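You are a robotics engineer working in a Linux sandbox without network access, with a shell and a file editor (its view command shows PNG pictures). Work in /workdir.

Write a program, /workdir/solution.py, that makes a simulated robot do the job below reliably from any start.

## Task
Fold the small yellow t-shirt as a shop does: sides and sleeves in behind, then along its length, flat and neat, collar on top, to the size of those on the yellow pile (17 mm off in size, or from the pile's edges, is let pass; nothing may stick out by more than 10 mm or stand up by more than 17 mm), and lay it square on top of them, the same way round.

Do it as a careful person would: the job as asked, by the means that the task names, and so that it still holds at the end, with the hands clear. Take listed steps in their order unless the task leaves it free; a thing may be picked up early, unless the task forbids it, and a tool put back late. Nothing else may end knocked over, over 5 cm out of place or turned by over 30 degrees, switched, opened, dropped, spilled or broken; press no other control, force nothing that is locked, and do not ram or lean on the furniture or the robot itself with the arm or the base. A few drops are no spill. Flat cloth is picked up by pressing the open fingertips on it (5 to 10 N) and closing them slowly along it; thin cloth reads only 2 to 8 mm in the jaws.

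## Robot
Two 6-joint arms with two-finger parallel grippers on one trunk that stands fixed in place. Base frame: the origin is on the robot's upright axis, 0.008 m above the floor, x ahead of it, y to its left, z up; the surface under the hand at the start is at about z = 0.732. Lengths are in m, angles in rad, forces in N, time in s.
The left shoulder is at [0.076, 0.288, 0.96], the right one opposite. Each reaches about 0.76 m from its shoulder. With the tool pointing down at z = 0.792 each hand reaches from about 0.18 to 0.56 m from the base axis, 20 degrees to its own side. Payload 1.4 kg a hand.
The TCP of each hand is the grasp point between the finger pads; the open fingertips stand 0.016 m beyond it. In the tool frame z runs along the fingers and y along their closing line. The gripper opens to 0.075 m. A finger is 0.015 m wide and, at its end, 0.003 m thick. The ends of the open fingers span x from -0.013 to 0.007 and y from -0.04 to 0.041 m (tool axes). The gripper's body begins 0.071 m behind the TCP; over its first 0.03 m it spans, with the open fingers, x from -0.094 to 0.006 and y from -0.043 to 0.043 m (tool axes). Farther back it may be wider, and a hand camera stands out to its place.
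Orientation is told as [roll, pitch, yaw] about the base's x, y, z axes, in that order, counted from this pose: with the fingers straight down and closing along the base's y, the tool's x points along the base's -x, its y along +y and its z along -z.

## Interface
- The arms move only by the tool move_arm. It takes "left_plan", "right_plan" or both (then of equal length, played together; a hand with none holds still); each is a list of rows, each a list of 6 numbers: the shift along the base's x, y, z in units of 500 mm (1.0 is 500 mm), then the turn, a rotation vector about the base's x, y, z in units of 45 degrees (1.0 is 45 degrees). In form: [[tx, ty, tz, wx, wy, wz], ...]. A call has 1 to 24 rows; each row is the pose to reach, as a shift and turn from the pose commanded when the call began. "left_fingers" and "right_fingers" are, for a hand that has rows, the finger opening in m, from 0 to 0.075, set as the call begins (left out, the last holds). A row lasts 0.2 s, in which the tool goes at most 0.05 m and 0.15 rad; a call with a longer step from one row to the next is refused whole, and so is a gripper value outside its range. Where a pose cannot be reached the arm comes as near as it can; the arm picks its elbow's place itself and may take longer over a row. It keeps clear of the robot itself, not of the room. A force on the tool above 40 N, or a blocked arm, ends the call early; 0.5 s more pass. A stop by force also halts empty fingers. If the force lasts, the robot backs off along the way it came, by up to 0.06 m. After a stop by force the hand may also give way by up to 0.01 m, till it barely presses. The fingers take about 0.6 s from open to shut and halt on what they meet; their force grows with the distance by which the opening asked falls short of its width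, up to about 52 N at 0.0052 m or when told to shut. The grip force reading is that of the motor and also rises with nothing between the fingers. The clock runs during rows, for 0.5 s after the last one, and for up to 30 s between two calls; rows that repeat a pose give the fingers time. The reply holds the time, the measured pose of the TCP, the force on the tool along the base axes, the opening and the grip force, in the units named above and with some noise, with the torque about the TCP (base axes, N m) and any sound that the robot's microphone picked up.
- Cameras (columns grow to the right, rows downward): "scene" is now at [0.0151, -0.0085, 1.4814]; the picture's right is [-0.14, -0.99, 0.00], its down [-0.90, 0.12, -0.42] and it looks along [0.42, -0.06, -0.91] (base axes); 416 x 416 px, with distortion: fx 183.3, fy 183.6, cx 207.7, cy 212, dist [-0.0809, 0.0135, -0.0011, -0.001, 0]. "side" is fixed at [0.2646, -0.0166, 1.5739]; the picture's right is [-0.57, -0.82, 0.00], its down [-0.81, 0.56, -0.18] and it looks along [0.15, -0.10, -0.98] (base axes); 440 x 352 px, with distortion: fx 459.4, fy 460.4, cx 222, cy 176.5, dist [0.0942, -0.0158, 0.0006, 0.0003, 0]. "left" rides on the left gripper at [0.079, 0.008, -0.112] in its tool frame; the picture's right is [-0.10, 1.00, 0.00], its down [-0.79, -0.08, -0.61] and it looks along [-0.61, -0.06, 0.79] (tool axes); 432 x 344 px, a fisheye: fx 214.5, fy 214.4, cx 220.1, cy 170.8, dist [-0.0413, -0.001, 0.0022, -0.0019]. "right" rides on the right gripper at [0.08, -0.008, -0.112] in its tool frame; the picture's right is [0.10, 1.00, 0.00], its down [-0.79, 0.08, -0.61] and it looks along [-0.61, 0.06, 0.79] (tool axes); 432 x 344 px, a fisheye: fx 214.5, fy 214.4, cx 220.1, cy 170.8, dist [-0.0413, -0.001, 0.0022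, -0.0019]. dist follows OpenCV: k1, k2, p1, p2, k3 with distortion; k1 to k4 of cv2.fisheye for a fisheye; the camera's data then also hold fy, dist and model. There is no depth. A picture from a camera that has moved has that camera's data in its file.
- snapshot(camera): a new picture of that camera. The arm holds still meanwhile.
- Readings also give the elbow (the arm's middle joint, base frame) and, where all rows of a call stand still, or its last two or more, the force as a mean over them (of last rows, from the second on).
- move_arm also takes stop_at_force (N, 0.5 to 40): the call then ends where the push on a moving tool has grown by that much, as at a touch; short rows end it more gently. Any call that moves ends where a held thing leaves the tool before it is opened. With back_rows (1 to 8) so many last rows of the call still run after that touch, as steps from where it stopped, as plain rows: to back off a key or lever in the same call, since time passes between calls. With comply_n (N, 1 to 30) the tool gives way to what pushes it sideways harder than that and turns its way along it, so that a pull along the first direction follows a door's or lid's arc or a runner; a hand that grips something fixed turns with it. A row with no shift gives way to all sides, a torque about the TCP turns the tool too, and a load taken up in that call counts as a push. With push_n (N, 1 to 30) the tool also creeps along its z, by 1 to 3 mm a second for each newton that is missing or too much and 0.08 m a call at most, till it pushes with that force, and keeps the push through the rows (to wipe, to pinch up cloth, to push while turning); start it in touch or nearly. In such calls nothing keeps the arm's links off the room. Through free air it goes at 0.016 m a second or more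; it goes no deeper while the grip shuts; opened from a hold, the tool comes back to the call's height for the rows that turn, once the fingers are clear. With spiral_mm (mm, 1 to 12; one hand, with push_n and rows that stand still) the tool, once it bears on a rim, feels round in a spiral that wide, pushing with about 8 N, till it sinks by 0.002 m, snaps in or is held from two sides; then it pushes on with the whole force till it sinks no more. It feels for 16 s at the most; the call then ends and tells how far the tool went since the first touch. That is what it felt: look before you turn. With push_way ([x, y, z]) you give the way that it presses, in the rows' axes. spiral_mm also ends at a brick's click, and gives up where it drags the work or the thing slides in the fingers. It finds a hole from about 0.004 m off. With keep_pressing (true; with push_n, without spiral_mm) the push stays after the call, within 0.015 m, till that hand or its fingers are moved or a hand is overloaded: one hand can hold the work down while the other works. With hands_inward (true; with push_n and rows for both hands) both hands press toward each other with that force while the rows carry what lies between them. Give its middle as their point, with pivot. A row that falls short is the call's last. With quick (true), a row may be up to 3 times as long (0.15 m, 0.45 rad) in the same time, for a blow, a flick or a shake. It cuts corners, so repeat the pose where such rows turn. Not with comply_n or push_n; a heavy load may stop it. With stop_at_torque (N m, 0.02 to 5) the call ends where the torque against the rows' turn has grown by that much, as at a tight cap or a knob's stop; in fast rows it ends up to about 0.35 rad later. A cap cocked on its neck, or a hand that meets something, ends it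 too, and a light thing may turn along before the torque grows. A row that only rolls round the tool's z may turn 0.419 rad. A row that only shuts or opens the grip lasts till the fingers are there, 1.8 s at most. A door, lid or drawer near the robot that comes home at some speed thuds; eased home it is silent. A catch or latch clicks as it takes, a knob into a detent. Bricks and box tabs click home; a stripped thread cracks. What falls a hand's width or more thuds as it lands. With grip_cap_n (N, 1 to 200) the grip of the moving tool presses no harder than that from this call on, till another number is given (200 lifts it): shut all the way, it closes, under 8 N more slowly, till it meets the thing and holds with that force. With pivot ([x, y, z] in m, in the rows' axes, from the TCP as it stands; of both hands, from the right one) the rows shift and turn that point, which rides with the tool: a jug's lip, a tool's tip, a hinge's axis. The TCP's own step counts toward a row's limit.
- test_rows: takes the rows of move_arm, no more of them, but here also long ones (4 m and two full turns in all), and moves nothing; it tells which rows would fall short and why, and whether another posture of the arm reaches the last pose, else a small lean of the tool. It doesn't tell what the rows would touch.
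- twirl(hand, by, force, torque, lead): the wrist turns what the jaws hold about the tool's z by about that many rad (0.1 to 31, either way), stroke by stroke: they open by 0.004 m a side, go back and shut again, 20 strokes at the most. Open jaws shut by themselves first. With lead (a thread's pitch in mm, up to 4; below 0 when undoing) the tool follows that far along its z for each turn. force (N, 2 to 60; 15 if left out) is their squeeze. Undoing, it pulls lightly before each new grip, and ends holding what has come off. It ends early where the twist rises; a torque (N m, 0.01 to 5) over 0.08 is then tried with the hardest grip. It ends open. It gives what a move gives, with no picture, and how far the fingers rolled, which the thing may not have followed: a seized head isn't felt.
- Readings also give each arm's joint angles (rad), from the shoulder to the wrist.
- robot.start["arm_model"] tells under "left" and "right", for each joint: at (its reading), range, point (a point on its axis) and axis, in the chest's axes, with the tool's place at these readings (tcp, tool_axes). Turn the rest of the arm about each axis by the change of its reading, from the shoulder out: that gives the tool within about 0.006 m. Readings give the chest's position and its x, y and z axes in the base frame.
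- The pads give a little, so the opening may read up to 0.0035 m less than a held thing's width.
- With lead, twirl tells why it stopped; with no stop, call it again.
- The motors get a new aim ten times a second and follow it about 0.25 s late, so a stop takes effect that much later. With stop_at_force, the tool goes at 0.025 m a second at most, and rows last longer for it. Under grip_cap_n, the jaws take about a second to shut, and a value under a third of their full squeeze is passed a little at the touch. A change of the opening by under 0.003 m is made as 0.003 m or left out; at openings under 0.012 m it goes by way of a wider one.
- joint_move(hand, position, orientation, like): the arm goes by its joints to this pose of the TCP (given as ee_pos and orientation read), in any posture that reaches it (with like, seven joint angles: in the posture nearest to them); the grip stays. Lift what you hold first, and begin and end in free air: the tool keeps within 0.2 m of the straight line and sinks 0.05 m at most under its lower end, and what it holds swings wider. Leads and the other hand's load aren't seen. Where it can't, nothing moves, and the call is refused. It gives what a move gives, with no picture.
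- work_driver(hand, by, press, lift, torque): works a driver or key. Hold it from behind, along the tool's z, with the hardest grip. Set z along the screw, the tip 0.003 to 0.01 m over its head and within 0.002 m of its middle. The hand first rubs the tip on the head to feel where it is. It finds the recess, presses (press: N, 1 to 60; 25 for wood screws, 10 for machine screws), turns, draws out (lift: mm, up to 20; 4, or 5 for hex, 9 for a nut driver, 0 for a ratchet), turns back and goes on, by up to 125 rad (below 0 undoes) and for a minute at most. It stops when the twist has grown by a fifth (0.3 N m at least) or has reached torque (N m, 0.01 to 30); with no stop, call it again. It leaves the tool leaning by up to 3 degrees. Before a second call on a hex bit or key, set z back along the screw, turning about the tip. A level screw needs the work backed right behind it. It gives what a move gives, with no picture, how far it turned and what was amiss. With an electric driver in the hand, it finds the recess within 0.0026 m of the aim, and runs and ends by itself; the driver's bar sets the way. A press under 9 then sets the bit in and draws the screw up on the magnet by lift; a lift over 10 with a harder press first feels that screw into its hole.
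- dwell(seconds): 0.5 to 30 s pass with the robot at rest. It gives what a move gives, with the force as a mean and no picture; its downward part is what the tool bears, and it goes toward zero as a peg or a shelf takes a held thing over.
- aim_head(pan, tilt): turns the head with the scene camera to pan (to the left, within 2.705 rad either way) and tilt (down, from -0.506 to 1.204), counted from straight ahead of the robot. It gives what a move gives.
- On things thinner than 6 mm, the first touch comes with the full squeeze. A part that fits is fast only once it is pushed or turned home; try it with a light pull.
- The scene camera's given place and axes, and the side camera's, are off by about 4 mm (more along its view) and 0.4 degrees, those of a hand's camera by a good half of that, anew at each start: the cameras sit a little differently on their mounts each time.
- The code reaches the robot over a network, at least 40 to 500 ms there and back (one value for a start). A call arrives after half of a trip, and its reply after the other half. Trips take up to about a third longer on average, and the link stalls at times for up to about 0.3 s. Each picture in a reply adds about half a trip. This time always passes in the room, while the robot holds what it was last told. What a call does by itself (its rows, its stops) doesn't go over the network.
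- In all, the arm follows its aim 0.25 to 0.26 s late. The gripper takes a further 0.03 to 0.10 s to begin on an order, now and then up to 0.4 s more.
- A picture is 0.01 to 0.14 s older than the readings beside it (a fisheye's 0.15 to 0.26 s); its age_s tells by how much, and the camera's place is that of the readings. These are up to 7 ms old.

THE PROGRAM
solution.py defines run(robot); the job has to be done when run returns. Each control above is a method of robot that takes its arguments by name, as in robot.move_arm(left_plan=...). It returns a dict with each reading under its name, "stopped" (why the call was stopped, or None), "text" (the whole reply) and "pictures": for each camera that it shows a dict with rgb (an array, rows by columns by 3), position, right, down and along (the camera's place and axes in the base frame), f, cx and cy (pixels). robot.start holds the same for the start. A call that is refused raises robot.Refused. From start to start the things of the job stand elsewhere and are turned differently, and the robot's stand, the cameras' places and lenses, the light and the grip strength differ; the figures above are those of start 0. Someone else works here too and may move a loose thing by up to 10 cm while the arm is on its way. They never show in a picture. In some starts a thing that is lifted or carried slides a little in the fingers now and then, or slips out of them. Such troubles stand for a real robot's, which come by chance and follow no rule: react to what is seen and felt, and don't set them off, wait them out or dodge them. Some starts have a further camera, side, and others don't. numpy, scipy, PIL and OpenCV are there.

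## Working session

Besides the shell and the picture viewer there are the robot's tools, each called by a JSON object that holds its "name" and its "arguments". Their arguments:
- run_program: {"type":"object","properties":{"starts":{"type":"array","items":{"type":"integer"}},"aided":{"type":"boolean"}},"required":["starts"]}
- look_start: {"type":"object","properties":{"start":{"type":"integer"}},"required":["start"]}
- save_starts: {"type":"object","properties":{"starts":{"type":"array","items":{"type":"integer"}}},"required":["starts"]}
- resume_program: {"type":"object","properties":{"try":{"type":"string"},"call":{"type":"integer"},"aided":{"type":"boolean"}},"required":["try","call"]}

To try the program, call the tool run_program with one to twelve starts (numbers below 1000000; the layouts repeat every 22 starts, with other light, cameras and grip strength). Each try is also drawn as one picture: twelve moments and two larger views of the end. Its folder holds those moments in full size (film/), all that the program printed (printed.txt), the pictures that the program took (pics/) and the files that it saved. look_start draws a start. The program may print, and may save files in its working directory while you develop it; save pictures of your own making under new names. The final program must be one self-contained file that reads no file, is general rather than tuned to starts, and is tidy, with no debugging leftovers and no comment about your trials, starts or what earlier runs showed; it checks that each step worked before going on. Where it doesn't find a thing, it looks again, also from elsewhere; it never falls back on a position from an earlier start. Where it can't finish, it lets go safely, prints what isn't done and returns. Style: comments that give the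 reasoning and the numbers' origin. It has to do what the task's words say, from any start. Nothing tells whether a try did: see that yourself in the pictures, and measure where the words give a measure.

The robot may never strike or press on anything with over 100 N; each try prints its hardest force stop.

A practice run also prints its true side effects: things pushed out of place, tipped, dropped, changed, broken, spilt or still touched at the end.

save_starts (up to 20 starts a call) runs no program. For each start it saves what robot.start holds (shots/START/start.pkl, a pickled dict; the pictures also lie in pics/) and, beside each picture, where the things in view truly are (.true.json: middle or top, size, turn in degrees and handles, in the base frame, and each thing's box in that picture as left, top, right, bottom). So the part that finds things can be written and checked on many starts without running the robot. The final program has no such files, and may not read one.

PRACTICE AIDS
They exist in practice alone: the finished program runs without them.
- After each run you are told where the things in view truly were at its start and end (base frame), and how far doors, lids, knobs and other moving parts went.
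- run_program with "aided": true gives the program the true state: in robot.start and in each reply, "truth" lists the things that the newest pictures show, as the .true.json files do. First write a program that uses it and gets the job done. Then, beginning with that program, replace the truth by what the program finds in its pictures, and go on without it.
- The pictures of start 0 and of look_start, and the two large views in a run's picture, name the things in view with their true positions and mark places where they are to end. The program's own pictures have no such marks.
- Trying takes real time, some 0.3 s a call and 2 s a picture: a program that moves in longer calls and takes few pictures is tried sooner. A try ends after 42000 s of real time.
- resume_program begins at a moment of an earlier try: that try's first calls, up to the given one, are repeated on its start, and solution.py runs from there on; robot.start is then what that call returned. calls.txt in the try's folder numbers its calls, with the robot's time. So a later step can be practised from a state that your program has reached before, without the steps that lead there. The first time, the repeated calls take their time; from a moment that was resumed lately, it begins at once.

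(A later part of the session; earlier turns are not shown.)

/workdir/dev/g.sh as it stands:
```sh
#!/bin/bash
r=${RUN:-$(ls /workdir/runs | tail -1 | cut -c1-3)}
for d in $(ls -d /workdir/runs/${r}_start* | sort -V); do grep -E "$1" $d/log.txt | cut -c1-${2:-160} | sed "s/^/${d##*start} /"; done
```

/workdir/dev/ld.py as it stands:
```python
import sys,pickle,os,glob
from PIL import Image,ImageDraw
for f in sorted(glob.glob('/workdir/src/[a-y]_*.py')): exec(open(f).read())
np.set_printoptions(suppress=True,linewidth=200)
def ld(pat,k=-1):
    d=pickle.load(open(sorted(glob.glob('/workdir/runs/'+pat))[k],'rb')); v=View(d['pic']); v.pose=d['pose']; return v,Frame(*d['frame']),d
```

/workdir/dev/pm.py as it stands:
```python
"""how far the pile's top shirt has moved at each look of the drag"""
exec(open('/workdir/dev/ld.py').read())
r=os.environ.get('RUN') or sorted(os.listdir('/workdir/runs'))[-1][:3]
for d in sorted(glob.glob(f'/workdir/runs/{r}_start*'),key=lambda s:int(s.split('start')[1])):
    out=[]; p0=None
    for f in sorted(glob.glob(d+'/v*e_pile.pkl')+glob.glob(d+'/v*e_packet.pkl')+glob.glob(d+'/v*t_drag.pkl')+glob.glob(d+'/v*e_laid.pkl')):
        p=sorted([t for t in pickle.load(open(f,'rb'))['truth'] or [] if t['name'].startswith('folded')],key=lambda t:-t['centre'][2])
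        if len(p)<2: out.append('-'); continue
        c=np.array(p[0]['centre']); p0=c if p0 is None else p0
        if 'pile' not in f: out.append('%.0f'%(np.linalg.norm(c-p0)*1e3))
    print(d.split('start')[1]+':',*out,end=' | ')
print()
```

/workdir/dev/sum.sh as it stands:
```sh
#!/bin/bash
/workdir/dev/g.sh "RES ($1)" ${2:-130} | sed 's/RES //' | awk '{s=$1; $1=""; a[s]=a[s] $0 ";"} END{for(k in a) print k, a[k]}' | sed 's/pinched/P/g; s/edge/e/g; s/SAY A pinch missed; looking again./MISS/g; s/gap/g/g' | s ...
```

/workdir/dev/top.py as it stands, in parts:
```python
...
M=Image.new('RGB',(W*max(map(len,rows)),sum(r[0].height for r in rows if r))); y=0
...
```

```bash
cd /workdir; cat src/a_geom.py src/c_rig.py src/e_hand.py
```

```text
import cv2
import numpy as np
from scipy.ndimage import map_coordinates
from scipy.optimize import minimize
from scipy.spatial.transform import Rotation


class Trouble(Exception):
    """A step failed in a way that the program cannot put right."""


# ---------------------------------------------------------------------------
# Geometry and the arms' kinematics
# ---------------------------------------------------------------------------

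HANDS = ("left", "right")
SIDE = {"left": 1.0, "right": -1.0}
OTHER = {"left": "right", "right": "left"}
UP = np.array([0.0, 0.0, 1.0])
DOWN = np.diag([-1.0, 1.0, -1.0])       # the tool's axes at orientation [0, 0, 0]
TIP = np.array([0.001, 0.0, 0.016])     # between the fingers' pointed ends, in tool axes

# Lengths and ranges are those of arm_model, written for the six moving joints:
# swing, shoulder, elbow, wrist pitch, wrist yaw, roll.
UPPER_ARM, FOREARM, WRIST = 0.264, np.array([0.245, 0.0, 0.06]), 0.074
HAND = np.array([0.1663, 0.0, -0.044])
FLANGE = np.array([[0.0, 0.0, 1.0], [0.0, 1.0, 0.0], [-1.0, 0.0, 0.0]])
JOINT_LOW = np.array([-2.5, -1.536, 0.035, -1.536, -1.536, -2.059])
JOINT_HIGH = np.array([2.5, 2.059, 3.054, 1.536, 1.536, 2.059])


def rot_x(a):
    c, s = np.cos(a), np.sin(a)
    return np.array([[1, 0, 0], [0, c, -s], [0, s, c]])


def rot_y(a):
    c, s = np.cos(a), np.sin(a)
    return np.array([[c, 0, s], [0, 1, 0], [-s, 0, c]])


def rot_z(a):
    c, s = np.cos(a), np.sin(a)
    return np.array([[c, -s, 0], [s, c, 0], [0, 0, 1]])


def rot(vector):
    return cv2.Rodrigues(np.asarray(vector, float))[0]


def rot_vector(matrix):
    return Rotation.from_matrix(matrix).as_rotvec()


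def unit(v):
    return v / np.linalg.norm(v, axis=-1, keepdims=True).clip(1e-12)


def wrap(angle):
    return (angle + np.pi) % (2 * np.pi) - np.pi


def box_distance(points, half):
    """Distance from a box of these half sizes round the origin; below 0 inside it."""
    beyond = abs(points) - half
    return np.linalg.norm(beyond.clip(0), axis=-1) + beyond.max(-1).clip(max=0)


def best_fit(misfit, x, outlier=np.inf, rounds=5):
    """Gauss-Newton least squares in which misfits beyond outlier count for little."""
    x = np.array(x, float)
    for _ in range(rounds):
        r = misfit(x)
        slope = np.stack([(misfit(x + step) - r) / 1e-6 for step in 1e-6 * np.eye(len(x))], 1)
        weight = 1 / np.sqrt(1 + (r / outlier) ** 2)
        x = x - np.linalg.lstsq(slope * weight[:, None], r * weight, rcond=1e-6)[0]
    return x, misfit(x)


def shoulder(hand):
    return np.array([0.06, 0.3 * SIDE[hand], 0.96])


def bearing(hand, point):
    x, y, _ = point - shoulder(hand)
    return np.arctan2(y, x)


def distance(hand, point):
    return np.linalg.norm((point - shoulder(hand))[:2])


def by_nearness(point):
    return HANDS if point[1] > 0 else HANDS[::-1]


def forward(hand, q):
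    """The arm's joints (shoulder, elbow, wrist pitch, wrist centre), TCP and tool axes."""
    swing = rot_z(q[0])
    upper = swing @ rot_y(q[1])
    fore = upper @ rot_y(q[2] - np.pi / 2)
    wrist = fore @ rot_y(q[3])
    flange = wrist @ rot_z(q[4]) @ rot_x(q[5])
    joints = shoulder(hand) + np.cumsum(
        [0.02 * swing[:, 0], UPPER_ARM * upper[:, 2], fore @ FOREARM, WRIST * wrist[:, 0]], axis=0)
    return joints, joints[3] + flange @ HAND, flange @ FLANGE


def inverse(hand, tcp, axes):
    """Joint angles for a TCP pose, and the margins (rad) to the arm's limits; below 0: out of reach."""
    flange = axes @ FLANGE.T
    centre = tcp - flange @ HAND - shoulder(hand)
    swing = np.arctan2(centre[1], centre[0])
    m = rot_z(-swing) @ flange
    pitch = np.arctan2(-m[2, 0], m[0, 0])
    out = np.hypot(centre[0], centre[1]) - 0.02 - WRIST * np.cos(pitch)
    up = centre[2] + WRIST * np.sin(pitch)
    fore, span = np.hypot(FOREARM[0], FOREARM[2]), np.hypot(out, up)
    bend = np.arccos(np.clip((span**2 - UPPER_ARM**2 - fore**2) / (2 * UPPER_ARM * fore), -1, 1))
    lift = np.arctan2(out, up) - np.arctan2(fore * np.sin(bend), UPPER_ARM + fore * np.cos(bend))
    elbow = bend + np.arctan2(FOREARM[2], FOREARM[0])
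    q = np.array([swing, lift, elbow, pitch - lift - elbow + np.pi / 2,
                  np.arcsin(np.clip(m[1, 0], -1, 1)), np.arctan2(-m[1, 2], m[1, 1])])
    # A centimetre short of the stretched arm counts like 0.1 rad short of a stop.
    return q, np.concatenate([q - JOINT_LOW, JOINT_HIGH - q, [10 * (UPPER_ARM + fore - span)]])


class Frame:
    """A thing's place on the table: u runs toward its collar, v to the left of that, w up."""

    def __init__(self, x, y, z, yaw):
        self.origin, self.yaw, self.axes = np.array([x, y, z], float), yaw, rot_z(yaw)

    def at(self, u, v, w=0.0):
        return self.origin + np.stack(np.broadcast_arrays(u, v, w), -1) @ self.axes.T

    def local(self, points):
        return (points - self.origin) @ self.axes

    def moved(self, u, v, turn=0.0, w=0.0):
        return Frame(*self.at(u, v, w), self.yaw + turn)


# ---------------------------------------------------------------------------
# Moving the arms
# ---------------------------------------------------------------------------

OPEN = 0.075
# Swung out to the sides, the arms hide neither the shirt nor the pile from the head.
PARK = {"left": np.array([1.15, 0.15, 1.65, 1.3, 0.0, 0.0]), "right": np.array([-1.45, 0.15, 1.65, 1.3, 0.0, 0.0])}
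# The robot refuses poses that bring a hand near the beam that carries its arms. Fitted to test_rows'
# answers, to 5 mm: the beam's middle and half sizes, and the hand as balls (tool x, y, z, radius)
# for the camera, the motor, the two finger roots and the two fingertips.
BEAM_MIDDLE, BEAM_HALF = np.array([0.0, 0.0, 0.824]), np.array([0.147, 0.424, 0.033])
HAND_BALLS = np.array([[0.085, 0.0, -0.12, 0.03], [-0.08, 0.0, -0.072, 0.06],
                       [-0.005, 0.028, -0.061, 0.033], [-0.005, -0.028, -0.061, 0.033],
                       [-0.004, 0.016, -0.006, 0.031], [-0.004, -0.016, -0.006, 0.031]])


def aim(yaw, pitch=0.0, lean=0.0):
    """Tool axes with the camera behind and the jaws closing across the heading yaw.

    pitch swings the fingers from straight down toward that heading, lean toward its left.
    """
    return rot_z(yaw) @ rot_x(lean) @ rot_y(-pitch) @ DOWN


class Rig:
    """The robot, moved by true fingertip poses (position, tool axes)."""

    def __init__(self, robot):
        self.robot, self.reply, self.cal = robot, robot.start, Calibration()
        self.asked, self.pile, self.facing = {}, None, None
        self.resync()

    def reading(self, hand):
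        turn = Rotation.from_euler("xyz", self.reply[hand + "_orientation"]).as_matrix()
        return np.array(self.reply[hand + "_ee_pos"], float), turn @ DOWN

    def gap(self, hand):
        return self.reply[hand + "_finger_gap"]

    def resync(self, hands=HANDS):
        """Rows count from the commanded pose, which stops and pushing change; at rest in free air it is the reading."""
        self.asked.update({hand: self.reading(hand) for hand in hands})

    def tip(self, hand):
        tcp, axes = self.cal.true_pose(hand, *self.reading(hand))
        return tcp + axes @ TIP, axes

    def look(self, camera="scene"):
        view = View(self.robot.snapshot(camera=camera)["pictures"][camera])
        view.pose = self.cal.camera_pose(camera, view, self.reading(camera) if camera in HANDS else None)
        return view

    def face(self, point):
        """Turn the head to a point; the head is 0.74 m above the table."""
        self.facing, tilt = point, np.arctan2(0.74, np.hypot(point[0], point[1]))
        self.reply = self.robot.aim_head(pan=float(np.arctan2(point[1], point[0])), tilt=float(min(tilt, 1.2)))

    def rows(self, hand, poses):
        (tcp, axes), turn, rows = self.asked[hand], np.zeros(3), []
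        for p, a in poses:
            # Past half a turn, the rotation vector has to go on growing instead of jumping to the short way round.
            short = rot_vector(a @ axes.T)
            turn = min((short, short - 2 * np.pi * unit(short)), key=lambda v: np.linalg.norm(v - turn))
            rows.append(np.append((p - tcp) / 0.5, turn / (np.pi / 4)).tolist())
        return rows

    def rehearse(self, path):
        """Have the robot check a list of {hand: pose}; it also knows about its trunk and the other arm."""
        call = {}
        for hand in path[0]:
            poses = [self.cal.command(hand, *path[k][hand]) for k in np.linspace(0, len(path) - 1, 18).astype(int)]
            way = np.linspace(inverse(hand, *self.asked[hand])[0], inverse(hand, *poses[0])[0], 8)[1:-1]
            call[hand + "_plan"] = self.rows(hand, [forward(hand, q)[1:] for q in way] + poses)
        answer = self.robot.test_rows(**call)["text"]
        if "short by" in answer:
            NOTE("rehearsal", answer[:100])
            raise Trouble(answer)

    def play(self, paths, fingers=None, **options):
        """Run lists of commanded TCP poses, 24 rows to a call. Returns why it stopped, or None."""
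        count = max(map(len, paths.values()))
        for first in range(0, count, 24):
            call = dict(options)
            for hand, path in paths.items():
                call[hand + "_plan"] = self.rows(hand, (path + path[-1:] * (count - len(path)))[first:first + 24])
                if fingers is not None and first == 0:
                    call[hand + "_fingers"] = float(fingers)
            self.reply = self.robot.move_arm(**call)
            self.asked.update({hand: path[:first + 24][-1] for hand, path in paths.items()})
            # A row that falls short also ends the call, but is told under a name of its own.
            short = [f"{key}: {value}" for key, value in self.reply.items()
                     if key != "text" and isinstance(value, str) and "short by" in value]
            if self.reply["stopped"] or short:
                self.resync(paths)
                return self.reply["stopped"] or short[0]
        return None

    def follow(self, path, step=0.02, spin=0.14, fingers=None, rest=0, **options):
        """Lead the fingertips through a list of {hand: pose}, at most step metres and spin radians to a row."""
        corners = {hand: [self.asked[hand]] + [self.cal.command(hand, *poses[hand]) for poses in path]
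                   for hand in path[0]}
        rows = {hand: [] for hand in corners}
        for k in range(len(path)):
            legs = {hand: (c[k + 1][0] - c[k][0], rot_vector(c[k + 1][1] @ c[k][1].T)) for hand, c in corners.items()}
            count = 1 + int(max(max(np.linalg.norm(shift) / step, np.linalg.norm(turn) / spin)
                                for shift, turn in legs.values()))
            for hand, (shift, turn) in legs.items():
                tcp, axes = corners[hand][k]
                rows[hand] += [(tcp + s * shift, rot(s * turn) @ axes) for s in np.arange(1, count + 1) / count]
        return self.play({hand: r + r[-1:] * rest for hand, r in rows.items()}, fingers, **options)

    def go(self, goals, **options):
        return self.follow([goals], **options)

    def stay(self, hands, rows=1, fingers=None, **options):
        return self.play({hand: [self.asked[hand]] * rows for hand in hands}, fingers, **options)

    def progress(self, path):
        """The index of the {hand: pose} that the hands are nearest to."""
        def miss(hand, tip, axes):
            return np.linalg.norm(tip - self.tip(hand)[0]) + 0.1 * np.linalg.norm(axes - self.tip(hand)[1])

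        return int(np.argmin([sum(miss(hand, *pose) for hand, pose in poses.items()) for poses in path]))

    def room(self, hand, tip, axes, clear=0.015):
        """How far a pose is from the joints' limits, the beam, the table and the pile; all above 0 if it will do."""
        tcp, asked = self.cal.command(hand, tip, axes)
        beam = box_distance(tcp + HAND_BALLS[:, :3] @ asked.T - BEAM_MIDDLE, BEAM_HALF) - HAND_BALLS[:, 3]
        # Of the hand's bulk only the camera comes low.
        camera = tip + axes @ (HAND_BALLS[0, :3] - TIP)
        low = camera[2] - self.cal.table
        if self.pile:
            low = min(low, box_distance(self.pile.local(camera) + 0.05 * UP, [0.12, 0.1, 0.05]))
        return np.concatenate([inverse(hand, tcp, asked)[1] - 0.1, 10 * (beam - 0.005),
                               [10 * (low - HAND_BALLS[0, 3] - clear)]])

    def ease(self, hand, tip, angles, give, clear=0.015):
        """The pose nearest to aim(*angles) that the arm can take; each angle may be off by its give."""
        def axes(x):
            return aim(*(angles + x * give))

        def room(x):
            return self.room(hand, tip, axes(x), clear)

        x = np.zeros(3)
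        if room(x).min() < 0 and distance(hand, tip) < 0.78:
            x = minimize(lambda x: x @ x, x, method="SLSQP", bounds=[(-1, 1)] * 3,
                         constraints={"type": "ineq", "fun": room}, options={"maxiter": 25}).x
        if room(x).min() < -0.005:
            raise Trouble(f"the {hand} hand can't reach {tip.round(2)}")
        return tip, axes(x)

    def swing(self, goals, fingers=None):
        """Go through free air to these joint angles, evenly in all joints, so that no limit is met on the way."""
        starts = {hand: inverse(hand, *self.asked[hand])[0] for hand in goals}
        for count in range(1, 80):
            paths = {hand: [forward(hand, q)[1:] for q in np.linspace(starts[hand], goal, count + 1)]
                     for hand, goal in goals.items()}
            if all(np.linalg.norm(b[0] - a[0]) < 0.045 and np.linalg.norm(rot_vector(b[1] @ a[1].T)) < 0.14
                   for path in paths.values() for a, b in zip(path, path[1:])):
                break
        stopped = self.play({hand: path[1:] + path[-1:] for hand, path in paths.items()}, fingers)
        if stopped:
            raise Trouble("an arm was stopped on its way: " + stopped)

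    def travel(self, goals, fingers=None):
        self.swing({hand: inverse(hand, *self.cal.command(hand, *pose))[0] for hand, pose in goals.items()}, fingers)

    def park(self, hands=HANDS):
        away = [hand for hand in hands if np.linalg.norm(self.asked[hand][0] - forward(hand, PARK[hand])[1]) > 0.02]
        if away:
            self.swing({hand: PARK[hand] for hand in away})


# ---------------------------------------------------------------------------
# Handling cloth
# ---------------------------------------------------------------------------

TRIES = 6
PRESS = {"push_n": 5, "push_way": [0, 0, -1]}       # with the joints' friction that makes 7 to 10 N
SHOVE = {"push_n": 4, "push_way": [0, 0, -1]}
SWIFT = {"step": 0.14, "spin": 0.42, "quick": True}     # one row for each pose of a path
# Under friction the soft joints trail their command, and two slanted hands slip toward each other, by this much.
SHOVE_LAG, SHOVE_SPREAD = 0.008, 0.009
# From a shoulder: how far the arm is still bent enough to press, how far it carries cloth, and how far out
# the middle of a folded shirt may lie if the fingers press on its near side.
PRESS_REACH, CARRY_REACH, SLIDE_REACH = 0.63, 0.675, 0.72


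def holding(rig, hands, least=0.0008):
    """Two layers of this cloth read 1.5 mm in the jaws, empty jaws 0."""
    return all(rig.gap(hand) > least for hand in hands)


def rise(rig, goals):
    """Lift the hands after a press. That has lowered their command, to about 8 mm under what they bore on."""
    def note_height(under):
        for hand in goals:
            tcp, axes = rig.asked[hand]
            rig.asked[hand] = np.append(tcp[:2], rig.reading(hand)[0][2] - under), axes

    note_height(0.008)
    rig.go(goals, step=0.015)
    note_height(0.0)


def approach(rig, view, over, opening):
    """Bring the hands over the cloth; False if things no longer lie as in the picture that was planned on."""
    rig.travel(over, fingers=opening)
    if disturbed(view, rig.look(), rig.cal.table):
        print("Something has been moved; looking again.")
        rig.park()
        return False
    return True


def pinch(rig, view, over, down, lifted, opening, least=0.0013):
    """Press the open fingertips on the cloth, close them and lift it a little.

    Returns the heights at which the hands bore on it; None, with the arms parked, if they got no hold.
    """
    if not approach(rig, view, over, opening):
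        return None
    rig.go(down)
    rig.stay(down, 5, **PRESS)
    rig.stay(down, 3, fingers=0.0, **PRESS)
    heights = np.array([rig.tip(hand)[0][2] - rig.cal.table for hand in down])
    NOTE("gap", *[rig.gap(h) * 1e3 for h in down], heights * 1e3)
    if holding(rig, down, least):
        rise(rig, lifted)
        if holding(rig, down, least):
            return heights
    print("A pinch missed; looking again.")
    rig.stay(down, fingers=opening)
    rise(rig, over)
    rig.park()
    return None


def carry(rig, path, **options):
    """Follow a path with cloth in the jaws; False if it was stopped or the cloth has slipped out."""
    stopped = rig.follow(path, **options)
    if stopped or not holding(rig, path[0]):
        print("Carrying the cloth failed:", stopped or "the jaws are empty")
        return False
    return True


def release(rig, poses, way, opening=0.022):
    """Pinched cloth stands up as a pleat, so the fingers open only a little and wipe it flat, out over its edge.

    poses(way, up) gives the hands' poses so far along that wipe and so far above it.
    """
    path = first_plan(lambda way: [poses(way, 0.0), poses(way, 0.03)], np.linspace(way, 0.0, 4))
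    rig.stay(path[0], fingers=opening)
    rig.follow(path, step=0.012)


def raised(rig, hands):
    """The hands' poses 7 cm straight above where they are."""
    goals = {}
    for hand in hands:
        tip, axes = rig.tip(hand)
        yaw, lean, dip = Rotation.from_matrix(axes @ DOWN).as_euler("ZXY")
        goals[hand] = rig.ease(hand, tip + 0.07 * UP, (yaw, -dip, lean), FREE)
    return goals


def let_go(rig, hands):
    """Open the jaws where they are, which is never more than a hand's width up, and park the arms."""
    rig.stay(hands, 2, fingers=0.04)
    rig.go(raised(rig, hands))
    rig.park()


def pile_distance(rig, frame, outline):
    return box_distance(rig.pile.local(frame.at(*outline_points(outline, 0.02)[0].T))[:, :2], [0.105, 0.09]).min()


def overhang_gauge(view, table):
    """A function that tells how far points lie beyond what this picture shows of the table and the cloth on it."""
    grid = Frame(0, -1.0, table, 0).at(0.005 * np.arange(220)[:, None], 0.005 * np.arange(360))
    seen = view.classes(grid)
    cloth = cv2.morphologyEx(np.uint8(seen == 1), cv2.MORPH_CLOSE, np.ones((15, 15)))      # with its print
    beyond = 0.005 * cv2.distanceTransform(np.uint8(seen == 0) & (1 - cv2.dilate(cloth, np.ones((5, 5)))), cv2.DIST_L2, 3)
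    return lambda points: View.sample(beyond, points[:, 1::-1] / 0.005 + [200, 0], 1.0).max()


def plan_shove(rig, start, goal, spots):
    """Steps (frame, poses) that slide cloth to a goal under fingertips at spots {hand: (u, v, heading, pitch)}."""
    def poses(frame, height, give, spread=0.0):
        return {hand: rig.ease(hand, frame.at(u, v + SIDE[hand] * spread * pitch, height),
                               (frame.yaw + heading, pitch, 0.0), give)
                for hand, (u, v, heading, pitch) in spots.items()}

    shift, turn = (goal.origin - start.origin) * [1, 1, 0], goal.yaw - start.yaw
    shift = shift + SHOVE_LAG * unit(shift)
    frames = [Frame(*(start.origin + s * shift), start.yaw + s * turn) for s in np.linspace(0, 1, 6 + int(abs(turn) / 0.12))]
    # The last step is tried first, since it is the likeliest to be out of reach.
    steps = [(frame, poses(frame, 0.015, EXACT, SHOVE_SPREAD * (frame is not frames[0]))) for frame in frames[::-1]]
    steps = [(start, poses(start, 0.08, LOOSE))] + steps[::-1]
    rig.rehearse([step[1] for step in steps])
    return steps


def shove(rig, view, steps):
    """Cloth grips the fingertips and itself better than the table, so under a light press it slides as one piece.

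    Returns the frame that the hands have got it to.
    """
    frames, (over, down, *path) = zip(*steps)
    if not approach(rig, view, over, OPEN):
        return frames[0]
    stopped = rig.go(down) or rig.stay(down, 7, **SHOVE) or rig.follow(path, step=0.015, rest=1, **SHOVE)
    if stopped:
        print("Sliding the shirt ended early:", stopped)
    reached = rig.progress([over, down] + path)
    rise(rig, raised(rig, down))
    rig.park()
    return frames[reached]


def bring_within_reach(rig, view, shirt, outline, reach, overhang):
    """Slide the shirt with both hands, no farther than needed, to where reach(frame) raises no Trouble.

    Returns its new frame, or None if the shirt can stay. overhang is how far it may leave the bare table.
    """
    def plan(place):
        if pile_distance(rig, place, outline) < 0.02:
            raise Trouble("the pile is in the way")
        for u, v in ((0.0, 0.0), (0.015, 0.01), (0.015, -0.01)):        # a shove may fall short by so much
            reach(place.moved(u, v))
        ways = [unit(shirt.local(place.at(0.22, 0.0))[:2] - [0.22, 0.0]), (-1.0, 0.0)]
        return first_plan(lambda spots: plan_shove(rig, shirt, place, spots),
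                          [stance(middle, *way) for way in ways for middle in (0.22, 0.19, 0.25, 0.16)])

    def stance(middle, du, dv):
        # Cloth wrinkles where it is pushed or left to trail far, so the hands stand abreast, ahead of its middle.
        # They lean in from the sides, so that they fit next to each other. No fingertip may be beyond the hem:
        # on the bare table it would jam.
        return {hand: (max(0.075, middle + 0.06 * du + 0.11 * side * dv), outline[0, 1] * (0.3 * dv + 0.7 * side * abs(du)),
                       -side * np.pi / 2, 0.65) for hand, side in SIDE.items()}

    def cost(place):
        points = place.at(*rim.T)
        return np.linalg.norm(points - shirt.at(*rim.T), axis=1).max() + 3 * max(0.0, beyond(points) - overhang)

    try:
        reach(shirt)
        return None
    except Trouble:
        rim, beyond = outline_points(outline, 0.03)[0], overhang_gauge(view, rig.cal.table)
    places = [shirt.moved(u, v, turn) for u in np.arange(-0.24, 0.11, 0.01) for v in np.arange(-0.24, 0.25, 0.02)
              for turn in (0.0, -shirt.yaw / 2, -shirt.yaw)]
    steps = first_plan(plan, sorted(places, key=cost))
    NOTE("shove", shirt.local(steps[-1][0].origin)[:2] * 1e3, np.degrees(steps[-1][0].yaw - shirt.yaw), steps[-1][0].origin[:2] * 1e3)
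    return shove(rig, view, steps)
```

```bash
cd /workdir; export RUN=044; python3 dev/land.py | cut -c1-300; python3 dev/pm.py | cut -c1-200; dev/sum.sh 'FAIL|SAY|fold|packet|strip' 200 | cut -c1-900
```

```text
   0 fold u -106 -102 ( 1.4°) L  84  99 R  -73  -76 neck 105  11 hem  88  75 top 33 gap 6.5 pile [0 0] 0
   1 fold u -105 -107 (-0.6°) L  91  90 R  -69  -85 neck  98   6 hem  86  77 top 38 gap 6.4 pile [0 0] 0
   3 fold u -101  -98 ( 1.0°) L  92  94 R  -76  -86 neck 100   5 hem  86  81 top 35 gap 7.6 pile [0 0] 0
   4 fold u -105 -105 (-0.1°) L  98  96 R  -82  -78 neck 106   6 hem  71  64 top 37 gap 5.9 pile [-1 -1] 0
   6 fold u -116 -112 ( 1.3°) L  79  90 R  -80 -101 neck  90  -8 hem  83  68 top 33 gap 6.2 pile [0 0] 0
   7 fold u -108 -106 ( 0.9°) L  84  94 R  -76  -86 neck 105   8 hem  76  67 top 40 gap 7.0 pile [0 0] 0
   8 fold u -102 -102 ( 0.2°) L  87  94 R  -76  -79 neck 103  -0 hem  81  73 top 37 gap 6.7 pile [-1  0] 0
  10 fold u -116 -100 ( 5.5°) L  82 101 R  -77  -82 neck  98  -0 hem  75  74 top 33 gap 7.3 pile [0 0] 0
  12 fold u -109 -103 ( 1.8°) L  96 101 R  -86  -86 neck 103   3 hem  72  75 top 31 gap 6.2 pile [0 0] 0
  13 fold u  -97 -112 (-4.9°) L 100  84 R  -72  -97 neck  98 -10 hem  86  68 top 34 gap 7.0 pile [0 0] 0
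  14 fold u -111 -108 ( 1.2°) L  98 100 R  -72  -83 neck  95   7 hem  69  72 top 31 gap 4.4 pile [0 0] 0
  19 fold u -107 -101 ( 2.3°) L  90 105 R  -70  -75 neck 100  11 hem  79  72 top 35 gap 8.4 pile [ 1 -1] 0
0: 0 0 0 0 0 0 0 0 | 1: - - 0 0 0 0 0 0 0 - | 3: 0 0 0 0 0 0 0 0 | 4: 0 0 1 1 1 1 1 1 1 | 6: - - 0 0 0 0 0 0 0 - | 7: - - 0 0 0 0 0 0 0 - | 8: 0 0 0 0 1 1 1 1 | 10: - - 0 0 0 0 0 0 - | 12: 0 0 0 0 0 0
0  strip [164 172] [85 83 83 85 89] [80 84 84 87 86]; strip [164 172] [82 83 85 85 87] [86 82 82 85 88]; fold 18 8.2 [-22 0]; packet 217 [170 196] [1 3] -0.5 em [-7 3]; packet 211 [170 188] [4 4] 2.2 em [-11 -1]; SAY The shirt measures 179 x 211 mm, those of the pile 177 x 212 mm; its es are within 9 mm of theirs.; SAY Done.;
1  strip [167 171] [87 85 84 85 88] [84 84 85 85 86]; strip [156 174] [87 87 76 85 87] [78 78 84 85 85]; strip [154 175] [83 80 79 86 86] [80 80 83 85 88]; fold 25 7.0 [-23 -17]; packet 216 [169 188] [-1 0] 0.3 em [-5 3]; packet 208 [170 185] [-2 5] 0.5 em [-13 -3]; SAY The shirt measures 178 x 208 mm, those of the pile 177 x 212 mm; its es are within 6 mm of theirs.; SAY Done.;
3  strip [167 177] [83 85 85 87 90] [83 86 86 88 87]; strip [168 177] [83 84 87 87 87] [88 84 84 88 91]; fold 26 -3.9 [-8 -2]; packet 217 [177 187] [1 7] 0.2 em [-9 2]; packet 212 [175 190] [4 2] -0.3 em [-17 0]; SAY The shirt measures 183 x 212 mm, those of the pile 177 x 212 mm; its es are within 5 mm of theirs.; SAY Done.;
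4  strip [167 179] [85 85 84 90 91] [84 85 86 88 89]; fold 26 2.7 [-9 -7]; packet 223 [186 192] [-1 6] -0.9 em [-3 -2]; packet 217 [187 192] [1 2] 0.4 em [-6 -3]; SAY The shirt measures 189 x 217 mm, those of the pile 177 x 212 mm; its es are within 9 mm of theirs.; SAY Done.;
6  strip [166 173] [89 84 82 86 88] [83 84 85 86 85]; strip [166 174] [98 89 70 86 90] [74 81 89 86 85]; fold 26 7.9 [-28 -17]; packet 222 [176 199] [5 3] -1.7 em [-11 3]; packet 216 [169 195] [-6 -3] -1.6 em [-16 -1]; SAY The shirt measures 182 x 216 mm, those of the pile 177 x 212 mm; its es are within 11 mm of theirs.; SAY Done.; FAIL CRASH <run_path>.Trouble: an arm was stopped on its way: right hand out of reach, approached as far as the arm can: row 9 (row 9: joint 4 at its end (1 is a | run:1556 after:1568 travel:629 s;
7  strip [168 174] [87 85 83 87 89] [83 85 86 87 86]; strip [166 175] [84 84 85 88 87] [85 83 85 88 87]; fold 26 -3.7 [-5 0]; packet 218 [169 193] [1 4] -1.3 em [-6 2]; packet 217 [177 190] [1 1] 2.8 em [-7 -3]; SAY The shirt measures 184 x 217 mm, those of the pile 177 x 212 mm; its es are within 10 mm of theirs.; SAY Done.;
8  strip [166 177] [84 84 84 87 90] [83 83 85 88 87]; strip [165 177] [83 84 85 88 89] [83 83 85 88 87]; fold 26 -2.7 [-11 -6]; packet 218 [173 184] [2 7] -0.5 em [-6 2]; packet 213 [172 190] [3 -1] -0.0 em [-11 -2]; SAY The shirt measures 181 x 213 mm, those of the pile 177 x 212 mm; its es are within 4 mm of theirs.; SAY Done.;
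10  strip [151 182] [78 79 83 90 92] [75 79 85 86 91]; strip [152 182] [88 82 75 89 94] [75 80 85 86 90]; strip [152 183] [85 80 77 90 92] [77 80 84 86 92]; fold 26 1.0 [-7 -9]; packet 218 [175 194] [0 3] -0.4 em [-9 -2]; packet 211 [173 188] [-1 1] 3.5 em [-13 -6]; SAY The shirt measures 180 x 211 mm, those of the pile 177 x 212 mm; its es are within 9 mm of theirs.; SAY Done.;
12  strip [170 176] [86 85 86 88 89] [86 85 87 87 88]; strip [169 178] [84 85 89 88 85] [87 85 84 89 90]; fold 26 -9.3 [5 -7]; packet 219 [187 185] [2 7] -3.3 em [-8 2]; packet 214 [189 194] [2 1] 0.8 em [-10 -3]; SAY The shirt measures 191 x 214 mm, those of the pile 177 x 212 mm; its es are within 9 mm of theirs.; SAY Done.;
13  strip [163 182] [87 84 83 89 94] [81 83 88 89 90]; strip [163 182] [87 82 84 90 92] [81 85 86 88 93]; fold 26 -0.4 [-21 -8]; packet 221 [178 197] [20 18] 0.3 em [-13 -2]; packet 214 [182 191] [-1 -3] -3.8 em [-13 0]; SAY The shirt measures 186 x 214 mm, those of the pile 177 x 212 mm; its es are within 15 mm of theirs.; SAY Done.;
14  strip [165 178] [82 85 84 88 90] [81 84 86 87 88]; strip [170 178] [88 85 86 89 89] [86 86 88 87 88]; fold 26 -0.0 [-10 -8]; packet 221 [181 187] [5 5] -1.6 em [-8 -2]; packet 214 [184 203] [-6 1] -1.5 em [-10 0]; SAY The shirt measures 193 x 214 mm, those of the pile 177 x 212 mm; its es are within 12 mm of theirs.; SAY Done.;
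19  strip [162 179] [83 83 84 88 92] [82 83 85 88 89]; strip [164 179] [85 83 85 88 90] [81 85 85 87 90]; fold 26 0.2 [-15 0]; packet 215 [171 191] [1 5] 0.3 em [-8 1]; packet 211 [172 190] [2 3] 1.1 em [-12 -1]; SAY The shirt measures 181 x 211 mm, those of the pile 177 x 212 mm; its es are within 7 mm of theirs.; SAY Done.;
```

```bash
cd /workdir; cat dev/hooks.py; cat dev/land.py; cat dev/sum.sh dev/g.sh dev/last.sh; cat dev/top.py; ls runs/044_start0 | head -100
```

```text
# ---- development hooks ----
import os, time, pickle
START=int(os.getcwd().split('start')[-1].split('_')[0]) if 'start' in os.getcwd() else -1
T0=time.time()
def LOG(*a):
    with open('log.txt','a') as f: print(*a,file=f)
np.set_printoptions(suppress=True,linewidth=200)
CTX={'frame':None,'tag':'','n':0,'calls':0}
_play=Rig.play
def play(s,paths,fingers=None,**o):
    r=_play(s,paths,fingers,**o)
    F=CTX['frame']
    ex={k:v for k,v in s.reply.items() if isinstance(v,str) and k not in('text','stopped','stops so far')}
    if ex: LOG('   EXTRA',ex)
    if F is not None:
        for h in paths:
            p,R=s.reading(h)
            LOG(f"{CTX['tag']:8s} t={s.reply['t']:.1f} rt={time.time()-T0:.0f} {h[0]} tip={(F.local(s.tip(h)[0])*1e3).round(1)} lag={((p-s.asked[h][0])*1e3).round(1)} {np.degrees(rot_vector(R@s.asked[h][1].T)).round(1)} F={s.reply[h+'_ft_force']} gap={s.gap(h)*1e3:.1f} gf={s.reply[h+'_finger_force']} m={inverse(h,p,R)[1].min():.2f} {r or ''}")
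    return r
Rig.play=play
def look(s,camera='scene'):
    r=s.robot.snapshot(camera=camera); view=View(r['pictures'][camera])
    view.pose=s.cal.camera_pose(camera,view,s.reading(camera) if camera in HANDS else None) if camera!='side' else view.told
    F=CTX['frame']; CTX['truth']=[t for t in r.get('truth') or [] if 'own_corners' in t]
    if F is not None:
        CTX['n']+=1
        pickle.dump(dict(pic=r['pictures'][camera],pose=view.pose,frame=(*F.origin,F.yaw),truth=r.get('truth'),tips={h:s.tip(h) for h in HANDS}),open(f"v{CTX['n']:02d}_{camera}_{CTX['tag']}.pkl",'wb'))
        if r.get('truth') and camera=='scene':
            for t in r['truth']:
                if 'own_corners' in t: LOG('   truth',(F.local(np.array(t['own_corners']+[t['neck']]))*1e3).round().astype(int).tolist(),'top',round((t['top_z']-F.origin[2])*1e3))
    return view
Rig.look=look
def tag(t): CTX['tag']=t
def save_state(rig,name,**kw):
    os.makedirs('/workdir/state',exist_ok=True)
    pickle.dump(dict(errors=rig.cal.errors,table=rig.cal.table,asked=rig.asked,t=rig.reply['t'],**kw),open(name+'.state','wb')); LOG('STATE',name,rig.reply['t'])
_calibrate=calibrate
def calibrate(rig):
    fn=f'/workdir/state/cal_{START}.pkl'; CTX['rig']=rig
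    if os.path.exists(fn):
        d=pickle.load(open(fn,'rb')); rig.cal.errors,rig.cal.table=d['errors'],d['table']; F=Frame(*d['F']); rig.face(F.at(0.23,0)+[0,-0.1,0])
    else:
        F=_calibrate(rig); LOG('cal',F.origin,F.yaw,rig.reply['t'],time.time()-T0)
        pickle.dump(dict(errors=rig.cal.errors,table=rig.cal.table,F=(*F.origin,F.yaw)),open(fn,'wb'))
    TAG('pile',F)
    return F
import glob,traceback
def fmt(x):
    if isinstance(x,np.ndarray): return '['+' '.join(str(int(round(v))) if np.isfinite(v) else 'nan' for v in x.ravel())+']'
    if isinstance(x,(float,np.floating)): return '%.1f'%x if abs(x)<30 else '%.0f'%x
    return str(x)
def NOTE(*a): LOG('RES',*map(fmt,a))
def TAG(t,F=None):
    CTX['tag']=t
    if F is not None: CTX['frame']=F
_print=print
def print(*a,**k):
    if 'file' not in k: LOG('RES SAY',*a)
    else: _print(*a,**k)
def saved_frame(run,pat,k=-1): return Frame(*pickle.load(open(sorted(glob.glob(f'/workdir/runs/{run}_start{START}/v*{pat}.pkl'))[k],'rb'))['frame'])
def resume(robot):
    rig=Rig(robot); d=pickle.load(open(f'/workdir/state/cal_{START}.pkl','rb')); rig.cal.errors,rig.cal.table=d['errors'],d['table']; return rig
main=run
def TRACE(): return traceback.format_exc().splitlines()[-1][:150]+' | '+' '.join(l.split(',')[-1].strip()[3:]+':'+l.split(',')[1][6:] for l in traceback.format_exc().splitlines() if l.startswith('  File'))
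def after(rig): TAG('laid'); rig.look()
def run(robot):
    globals().update(globals().get('VAR',{}).get(START,{}))
    try: main(robot); after(CTX['rig'])
    except Exception as e: LOG('RES FAIL CRASH',TRACE())
def HEM(F): return F.local(np.array(CTX['truth'][0]['own_corners'][:2]))[:,0]*1e3 if CTX['truth'] else ''
def CORN(F): return F.local(np.array(CTX['truth'][0]['corners']))*1e3 if CTX['truth'] else ''
"""truth before and after the drag, in the frame of the pile's true top shirt: fold corners' u (left,right), v of corners (fold-left, collar-left | fold-right, collar-right)"""
exec(open('/workdir/dev/ld.py').read())
import re
r=os.environ.get('RUN') or sorted(os.listdir('/workdir/runs'))[-1][:3]
def tr(f): return pickle.load(open(f,'rb'))['truth'] or []
def top(T):
    p=sorted([t for t in T if t['name'].startswith('folded')],key=lambda t:-t['centre'][2])
    return Frame(p[0]['centre'][0],p[0]['centre'][1],p[0]['foot_top_z'][1],wrap(np.radians(p[0]['yaw']+90))) if p else None
def show(T,P,z0):
    t=[t for t in T if 'own_corners' in t][0]; c=P.local(np.array(t['corners']))*1e3; m=c.mean(0)
    c=np.array([c[np.argmax((c-m)[:,:2]@d)] for d in([-1,1],[-1,-1],[1,-1],[1,1])])
    a=np.degrees(np.arctan2(c[1,0]-c[0,0],c[0,1]-c[1,1]))
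    return 'fold u %4.0f %4.0f (%4.1f°) L %3.0f %3.0f R %4.0f %4.0f neck %3.0f %3.0f hem %3.0f %3.0f top %2.0f'%(c[0,0],c[1,0],a,c[0,1],c[3,1],c[1,1],c[2,1],*P.local(np.array(t['neck']))[:2]*1e3,*P.local(np.array(t['own_corners'][:2]))[:,0]*1e3,(t['top_z']-z0)*1e3)
for d in sorted(glob.glob(f'/workdir/runs/{r}_start*'),key=lambda s:int(s.split('start')[1])):
    a=sorted(glob.glob(d+'/v*t_packet.pkl')); b=sorted(glob.glob(d+'/v*_laid.pkl')); s=d.split('start')[1]
    if not b: print(s,'-'); continue
    P0,P=top(tr(a[-1])) or top(tr(b[-1])),top(tr(b[-1]))
    if P is None: P=P0
    g=(re.findall(r'drag .* gap=(\S+)',open(d+'/log.txt').read()) or '-')[0]
    if len(sys.argv)>1: print('%4s'%s,show(tr(a[-1]),P0,P0.origin[2]-0.044))
    print('%4s'%s,show(tr(b[-1]),P,P.origin[2]),'gap',g,'pile',(P0.local(P.origin)[:2]*1e3).round().astype(int),round(np.degrees(P.yaw-P0.yaw)))
#!/bin/bash
/workdir/dev/g.sh "RES ($1)" ${2:-130} | sed 's/RES //' | awk '{s=$1; $1=""; a[s]=a[s] $0 ";"} END{for(k in a) print k, a[k]}' | sed 's/pinched/P/g; s/edge/e/g; s/SAY A pinch missed; looking again./MISS/g; s/gap/g/g' | sort -n
#!/bin/bash
r=${RUN:-$(ls /workdir/runs | tail -1 | cut -c1-3)}
for d in $(ls -d /workdir/runs/${r}_start* | sort -V); do grep -E "$1" $d/log.txt | cut -c1-${2:-160} | sed "s/^/${d##*start} /"; done
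#!/bin/bash
# last.sh PATTERN [N] : of the newest run, each start's last (or Nth) view matching PATTERN
r=${RUN:-$(ls /workdir/runs | tail -1 | cut -c1-3)}
for d in $(ls -d /workdir/runs/${r}_start* | sort -V); do if [ -z "$2" ]; then ls $d/v*$1*.pkl 2>/dev/null | tail -1; else ls $d/v*$1*.pkl 2>/dev/null | sed -n "$2p"; fi; done
"""top.py files... : any saved views as pictures from above in their frames, with the nominal 189x229 box"""
import sys,pickle,os
from PIL import Image,ImageDraw
exec(open('/workdir/src/a_geom.py').read()); exec(open('/workdir/src/b_vision.py').read())
rows=[[]]
for f in sys.argv[1:]:
    if f=='/': rows.append([]); continue
    d=pickle.load(open(f,'rb')); v=View(d['pic']); v.pose=d['pose']; F=Frame(*d['frame']); strip='_park' in f or 'strip' in f
    W=int(os.environ.get('W',200)); r=0.26/W; H=int((0.5 if strip else 0.3)/r); z=0.008 if strip else 0.0 if 'pile' in f else 0.016
    uv=v.project(F.at(0.22-(np.arange(H)[:,None]-H/2)*r,-(np.arange(W)-W/2)*r,z)).astype(np.float32)
    a=cv2.remap(d['pic']['rgb'],uv[...,0],uv[...,1],cv2.INTER_CUBIC); a=(a*(205/np.percentile(a[...,0],90))).clip(0,255).astype(np.uint8)
    im=Image.fromarray(a); D=ImageDraw.Draw(im); D.text((3,3),f.split('start')[-1][:-4],fill=(255,0,255)); l=0.226 if strip else 0.1145
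    for sx in(-1,1):
        for sy in(-1,1): x,y=W/2+sx*0.0945/r,H/2+sy*l/r; D.line([(x-sx*14,y),(x,y),(x,y-sy*14)],fill=(0,0,255))
    rows[-1].append(im)
M=Image.new('RGB',(W*max(map(len,rows)),sum(r[0].height for r in rows if r))); y=0
for r in rows:
    for k,i in enumerate(r): M.paste(i,(k*W,y))
    y+=r[0].height if r else 0
M.save('/tmp/a.png')
calls.txt
film
film.png
log.txt
pics
printed.txt
solution.py
v01_scene_pile.pkl
v02_right_pile.pkl
v03_scene_side.pkl
v04_scene_side.pkl
v05_scene_side.pkl
v06_scene_side.pkl
v07_scene_side.pkl
v08_scene_side2.pkl
v09_scene_side2.pkl
v10_scene_side2.pkl
v11_scene_side2.pkl
v12_scene_side2.pkl
v13_scene_side2.pkl
v14_scene_side2.pkl
v15_scene_side2.pkl
v16_scene_strip.pkl
v17_scene_len.pkl
v18_scene_strip.pkl
v19_scene_len.pkl
v20_scene_len.pkl
v21_scene_cend.pkl
v22_scene_turn.pkl
v23_scene_turn.pkl
v24_scene_turn.pkl
v25_scene_turn.pkl
v26_scene_turn.pkl
v27_scene_pile2.pkl
v28_right_pile2.pkl
v29_right_packet.pkl
v30_scene_packet.pkl
v31_scene_packet.pkl
v32_right_drag.pkl
v33_scene_drag.pkl
v34_right_drag.pkl
v35_scene_drag.pkl
v36_right_drag.pkl
v37_scene_drag.pkl
v38_right_drag.pkl
v39_scene_drag.pkl
v40_right_drag.pkl
v41_scene_drag.pkl
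v42_right_laid.pkl
v43_scene_laid.pkl
v44_right_prof.pkl
```

```bash
cd /workdir; export RUN=044; python3 dev/pm.py | tr '|' '\n' | cut -c1-100; W=156 python3 dev/top.py $(dev/last.sh t_packet) / $(dev/last.sh t_laid); cp /tmp/a.png /tmp/b.png
cat > dev/pf.py <<'E'
import sys,pickle,glob,os
from PIL import Image,ImageDraw
import numpy as np
r=os.environ['RUN']; fs=sorted(glob.glob(f'/workdir/runs/{r}_start*/v*right_prof.pkl'),key=lambda s:(int(s.split('start')[1].split('/')[0]),s))
if len(sys.argv)>1: fs=[f for f in fs if f.split('start')[1].split('/')[0] in sys.argv[1:]]
n=4; M=Image.new('RGB',(432*n,230*((len(fs)+n-1)//n)))
for k,f in enumerate(fs):
    d=pickle.load(open(f,'rb')); im=Image.fromarray(d['pic']['rgb'][:230]); ImageDraw.Draw(im).text((3,3),f.split('start')[1][:-4],fill=(255,0,255)); M.paste(im,(k%n*432,k//n*230))
M.save('/tmp/a.png')
E
python3 dev/pf.py
```

```text
0: 0 0 0 0 0 0 0 0 
 1: - - 0 0 0 0 0 0 0 - 
 3: 0 0 0 0 0 0 0 0 
 4: 0 0 1 1 1 1 1 1 1 
 6: - - 0 0 0 0 0 0 0 - 
 7: - - 0 0 0 0 0 0 0 - 
 8: 0 0 0 0 1 1 1 1 
 10: - - 0 0 0 0 0 0 - 
 12: 0 0 0 0 0 0 0 0 
 13: 0 0 0 0 0 0 0 0 
 14: - - 0 0 0 18 18 18 - 
 19: 0 0 0 0 1 1 1 1 
 
```

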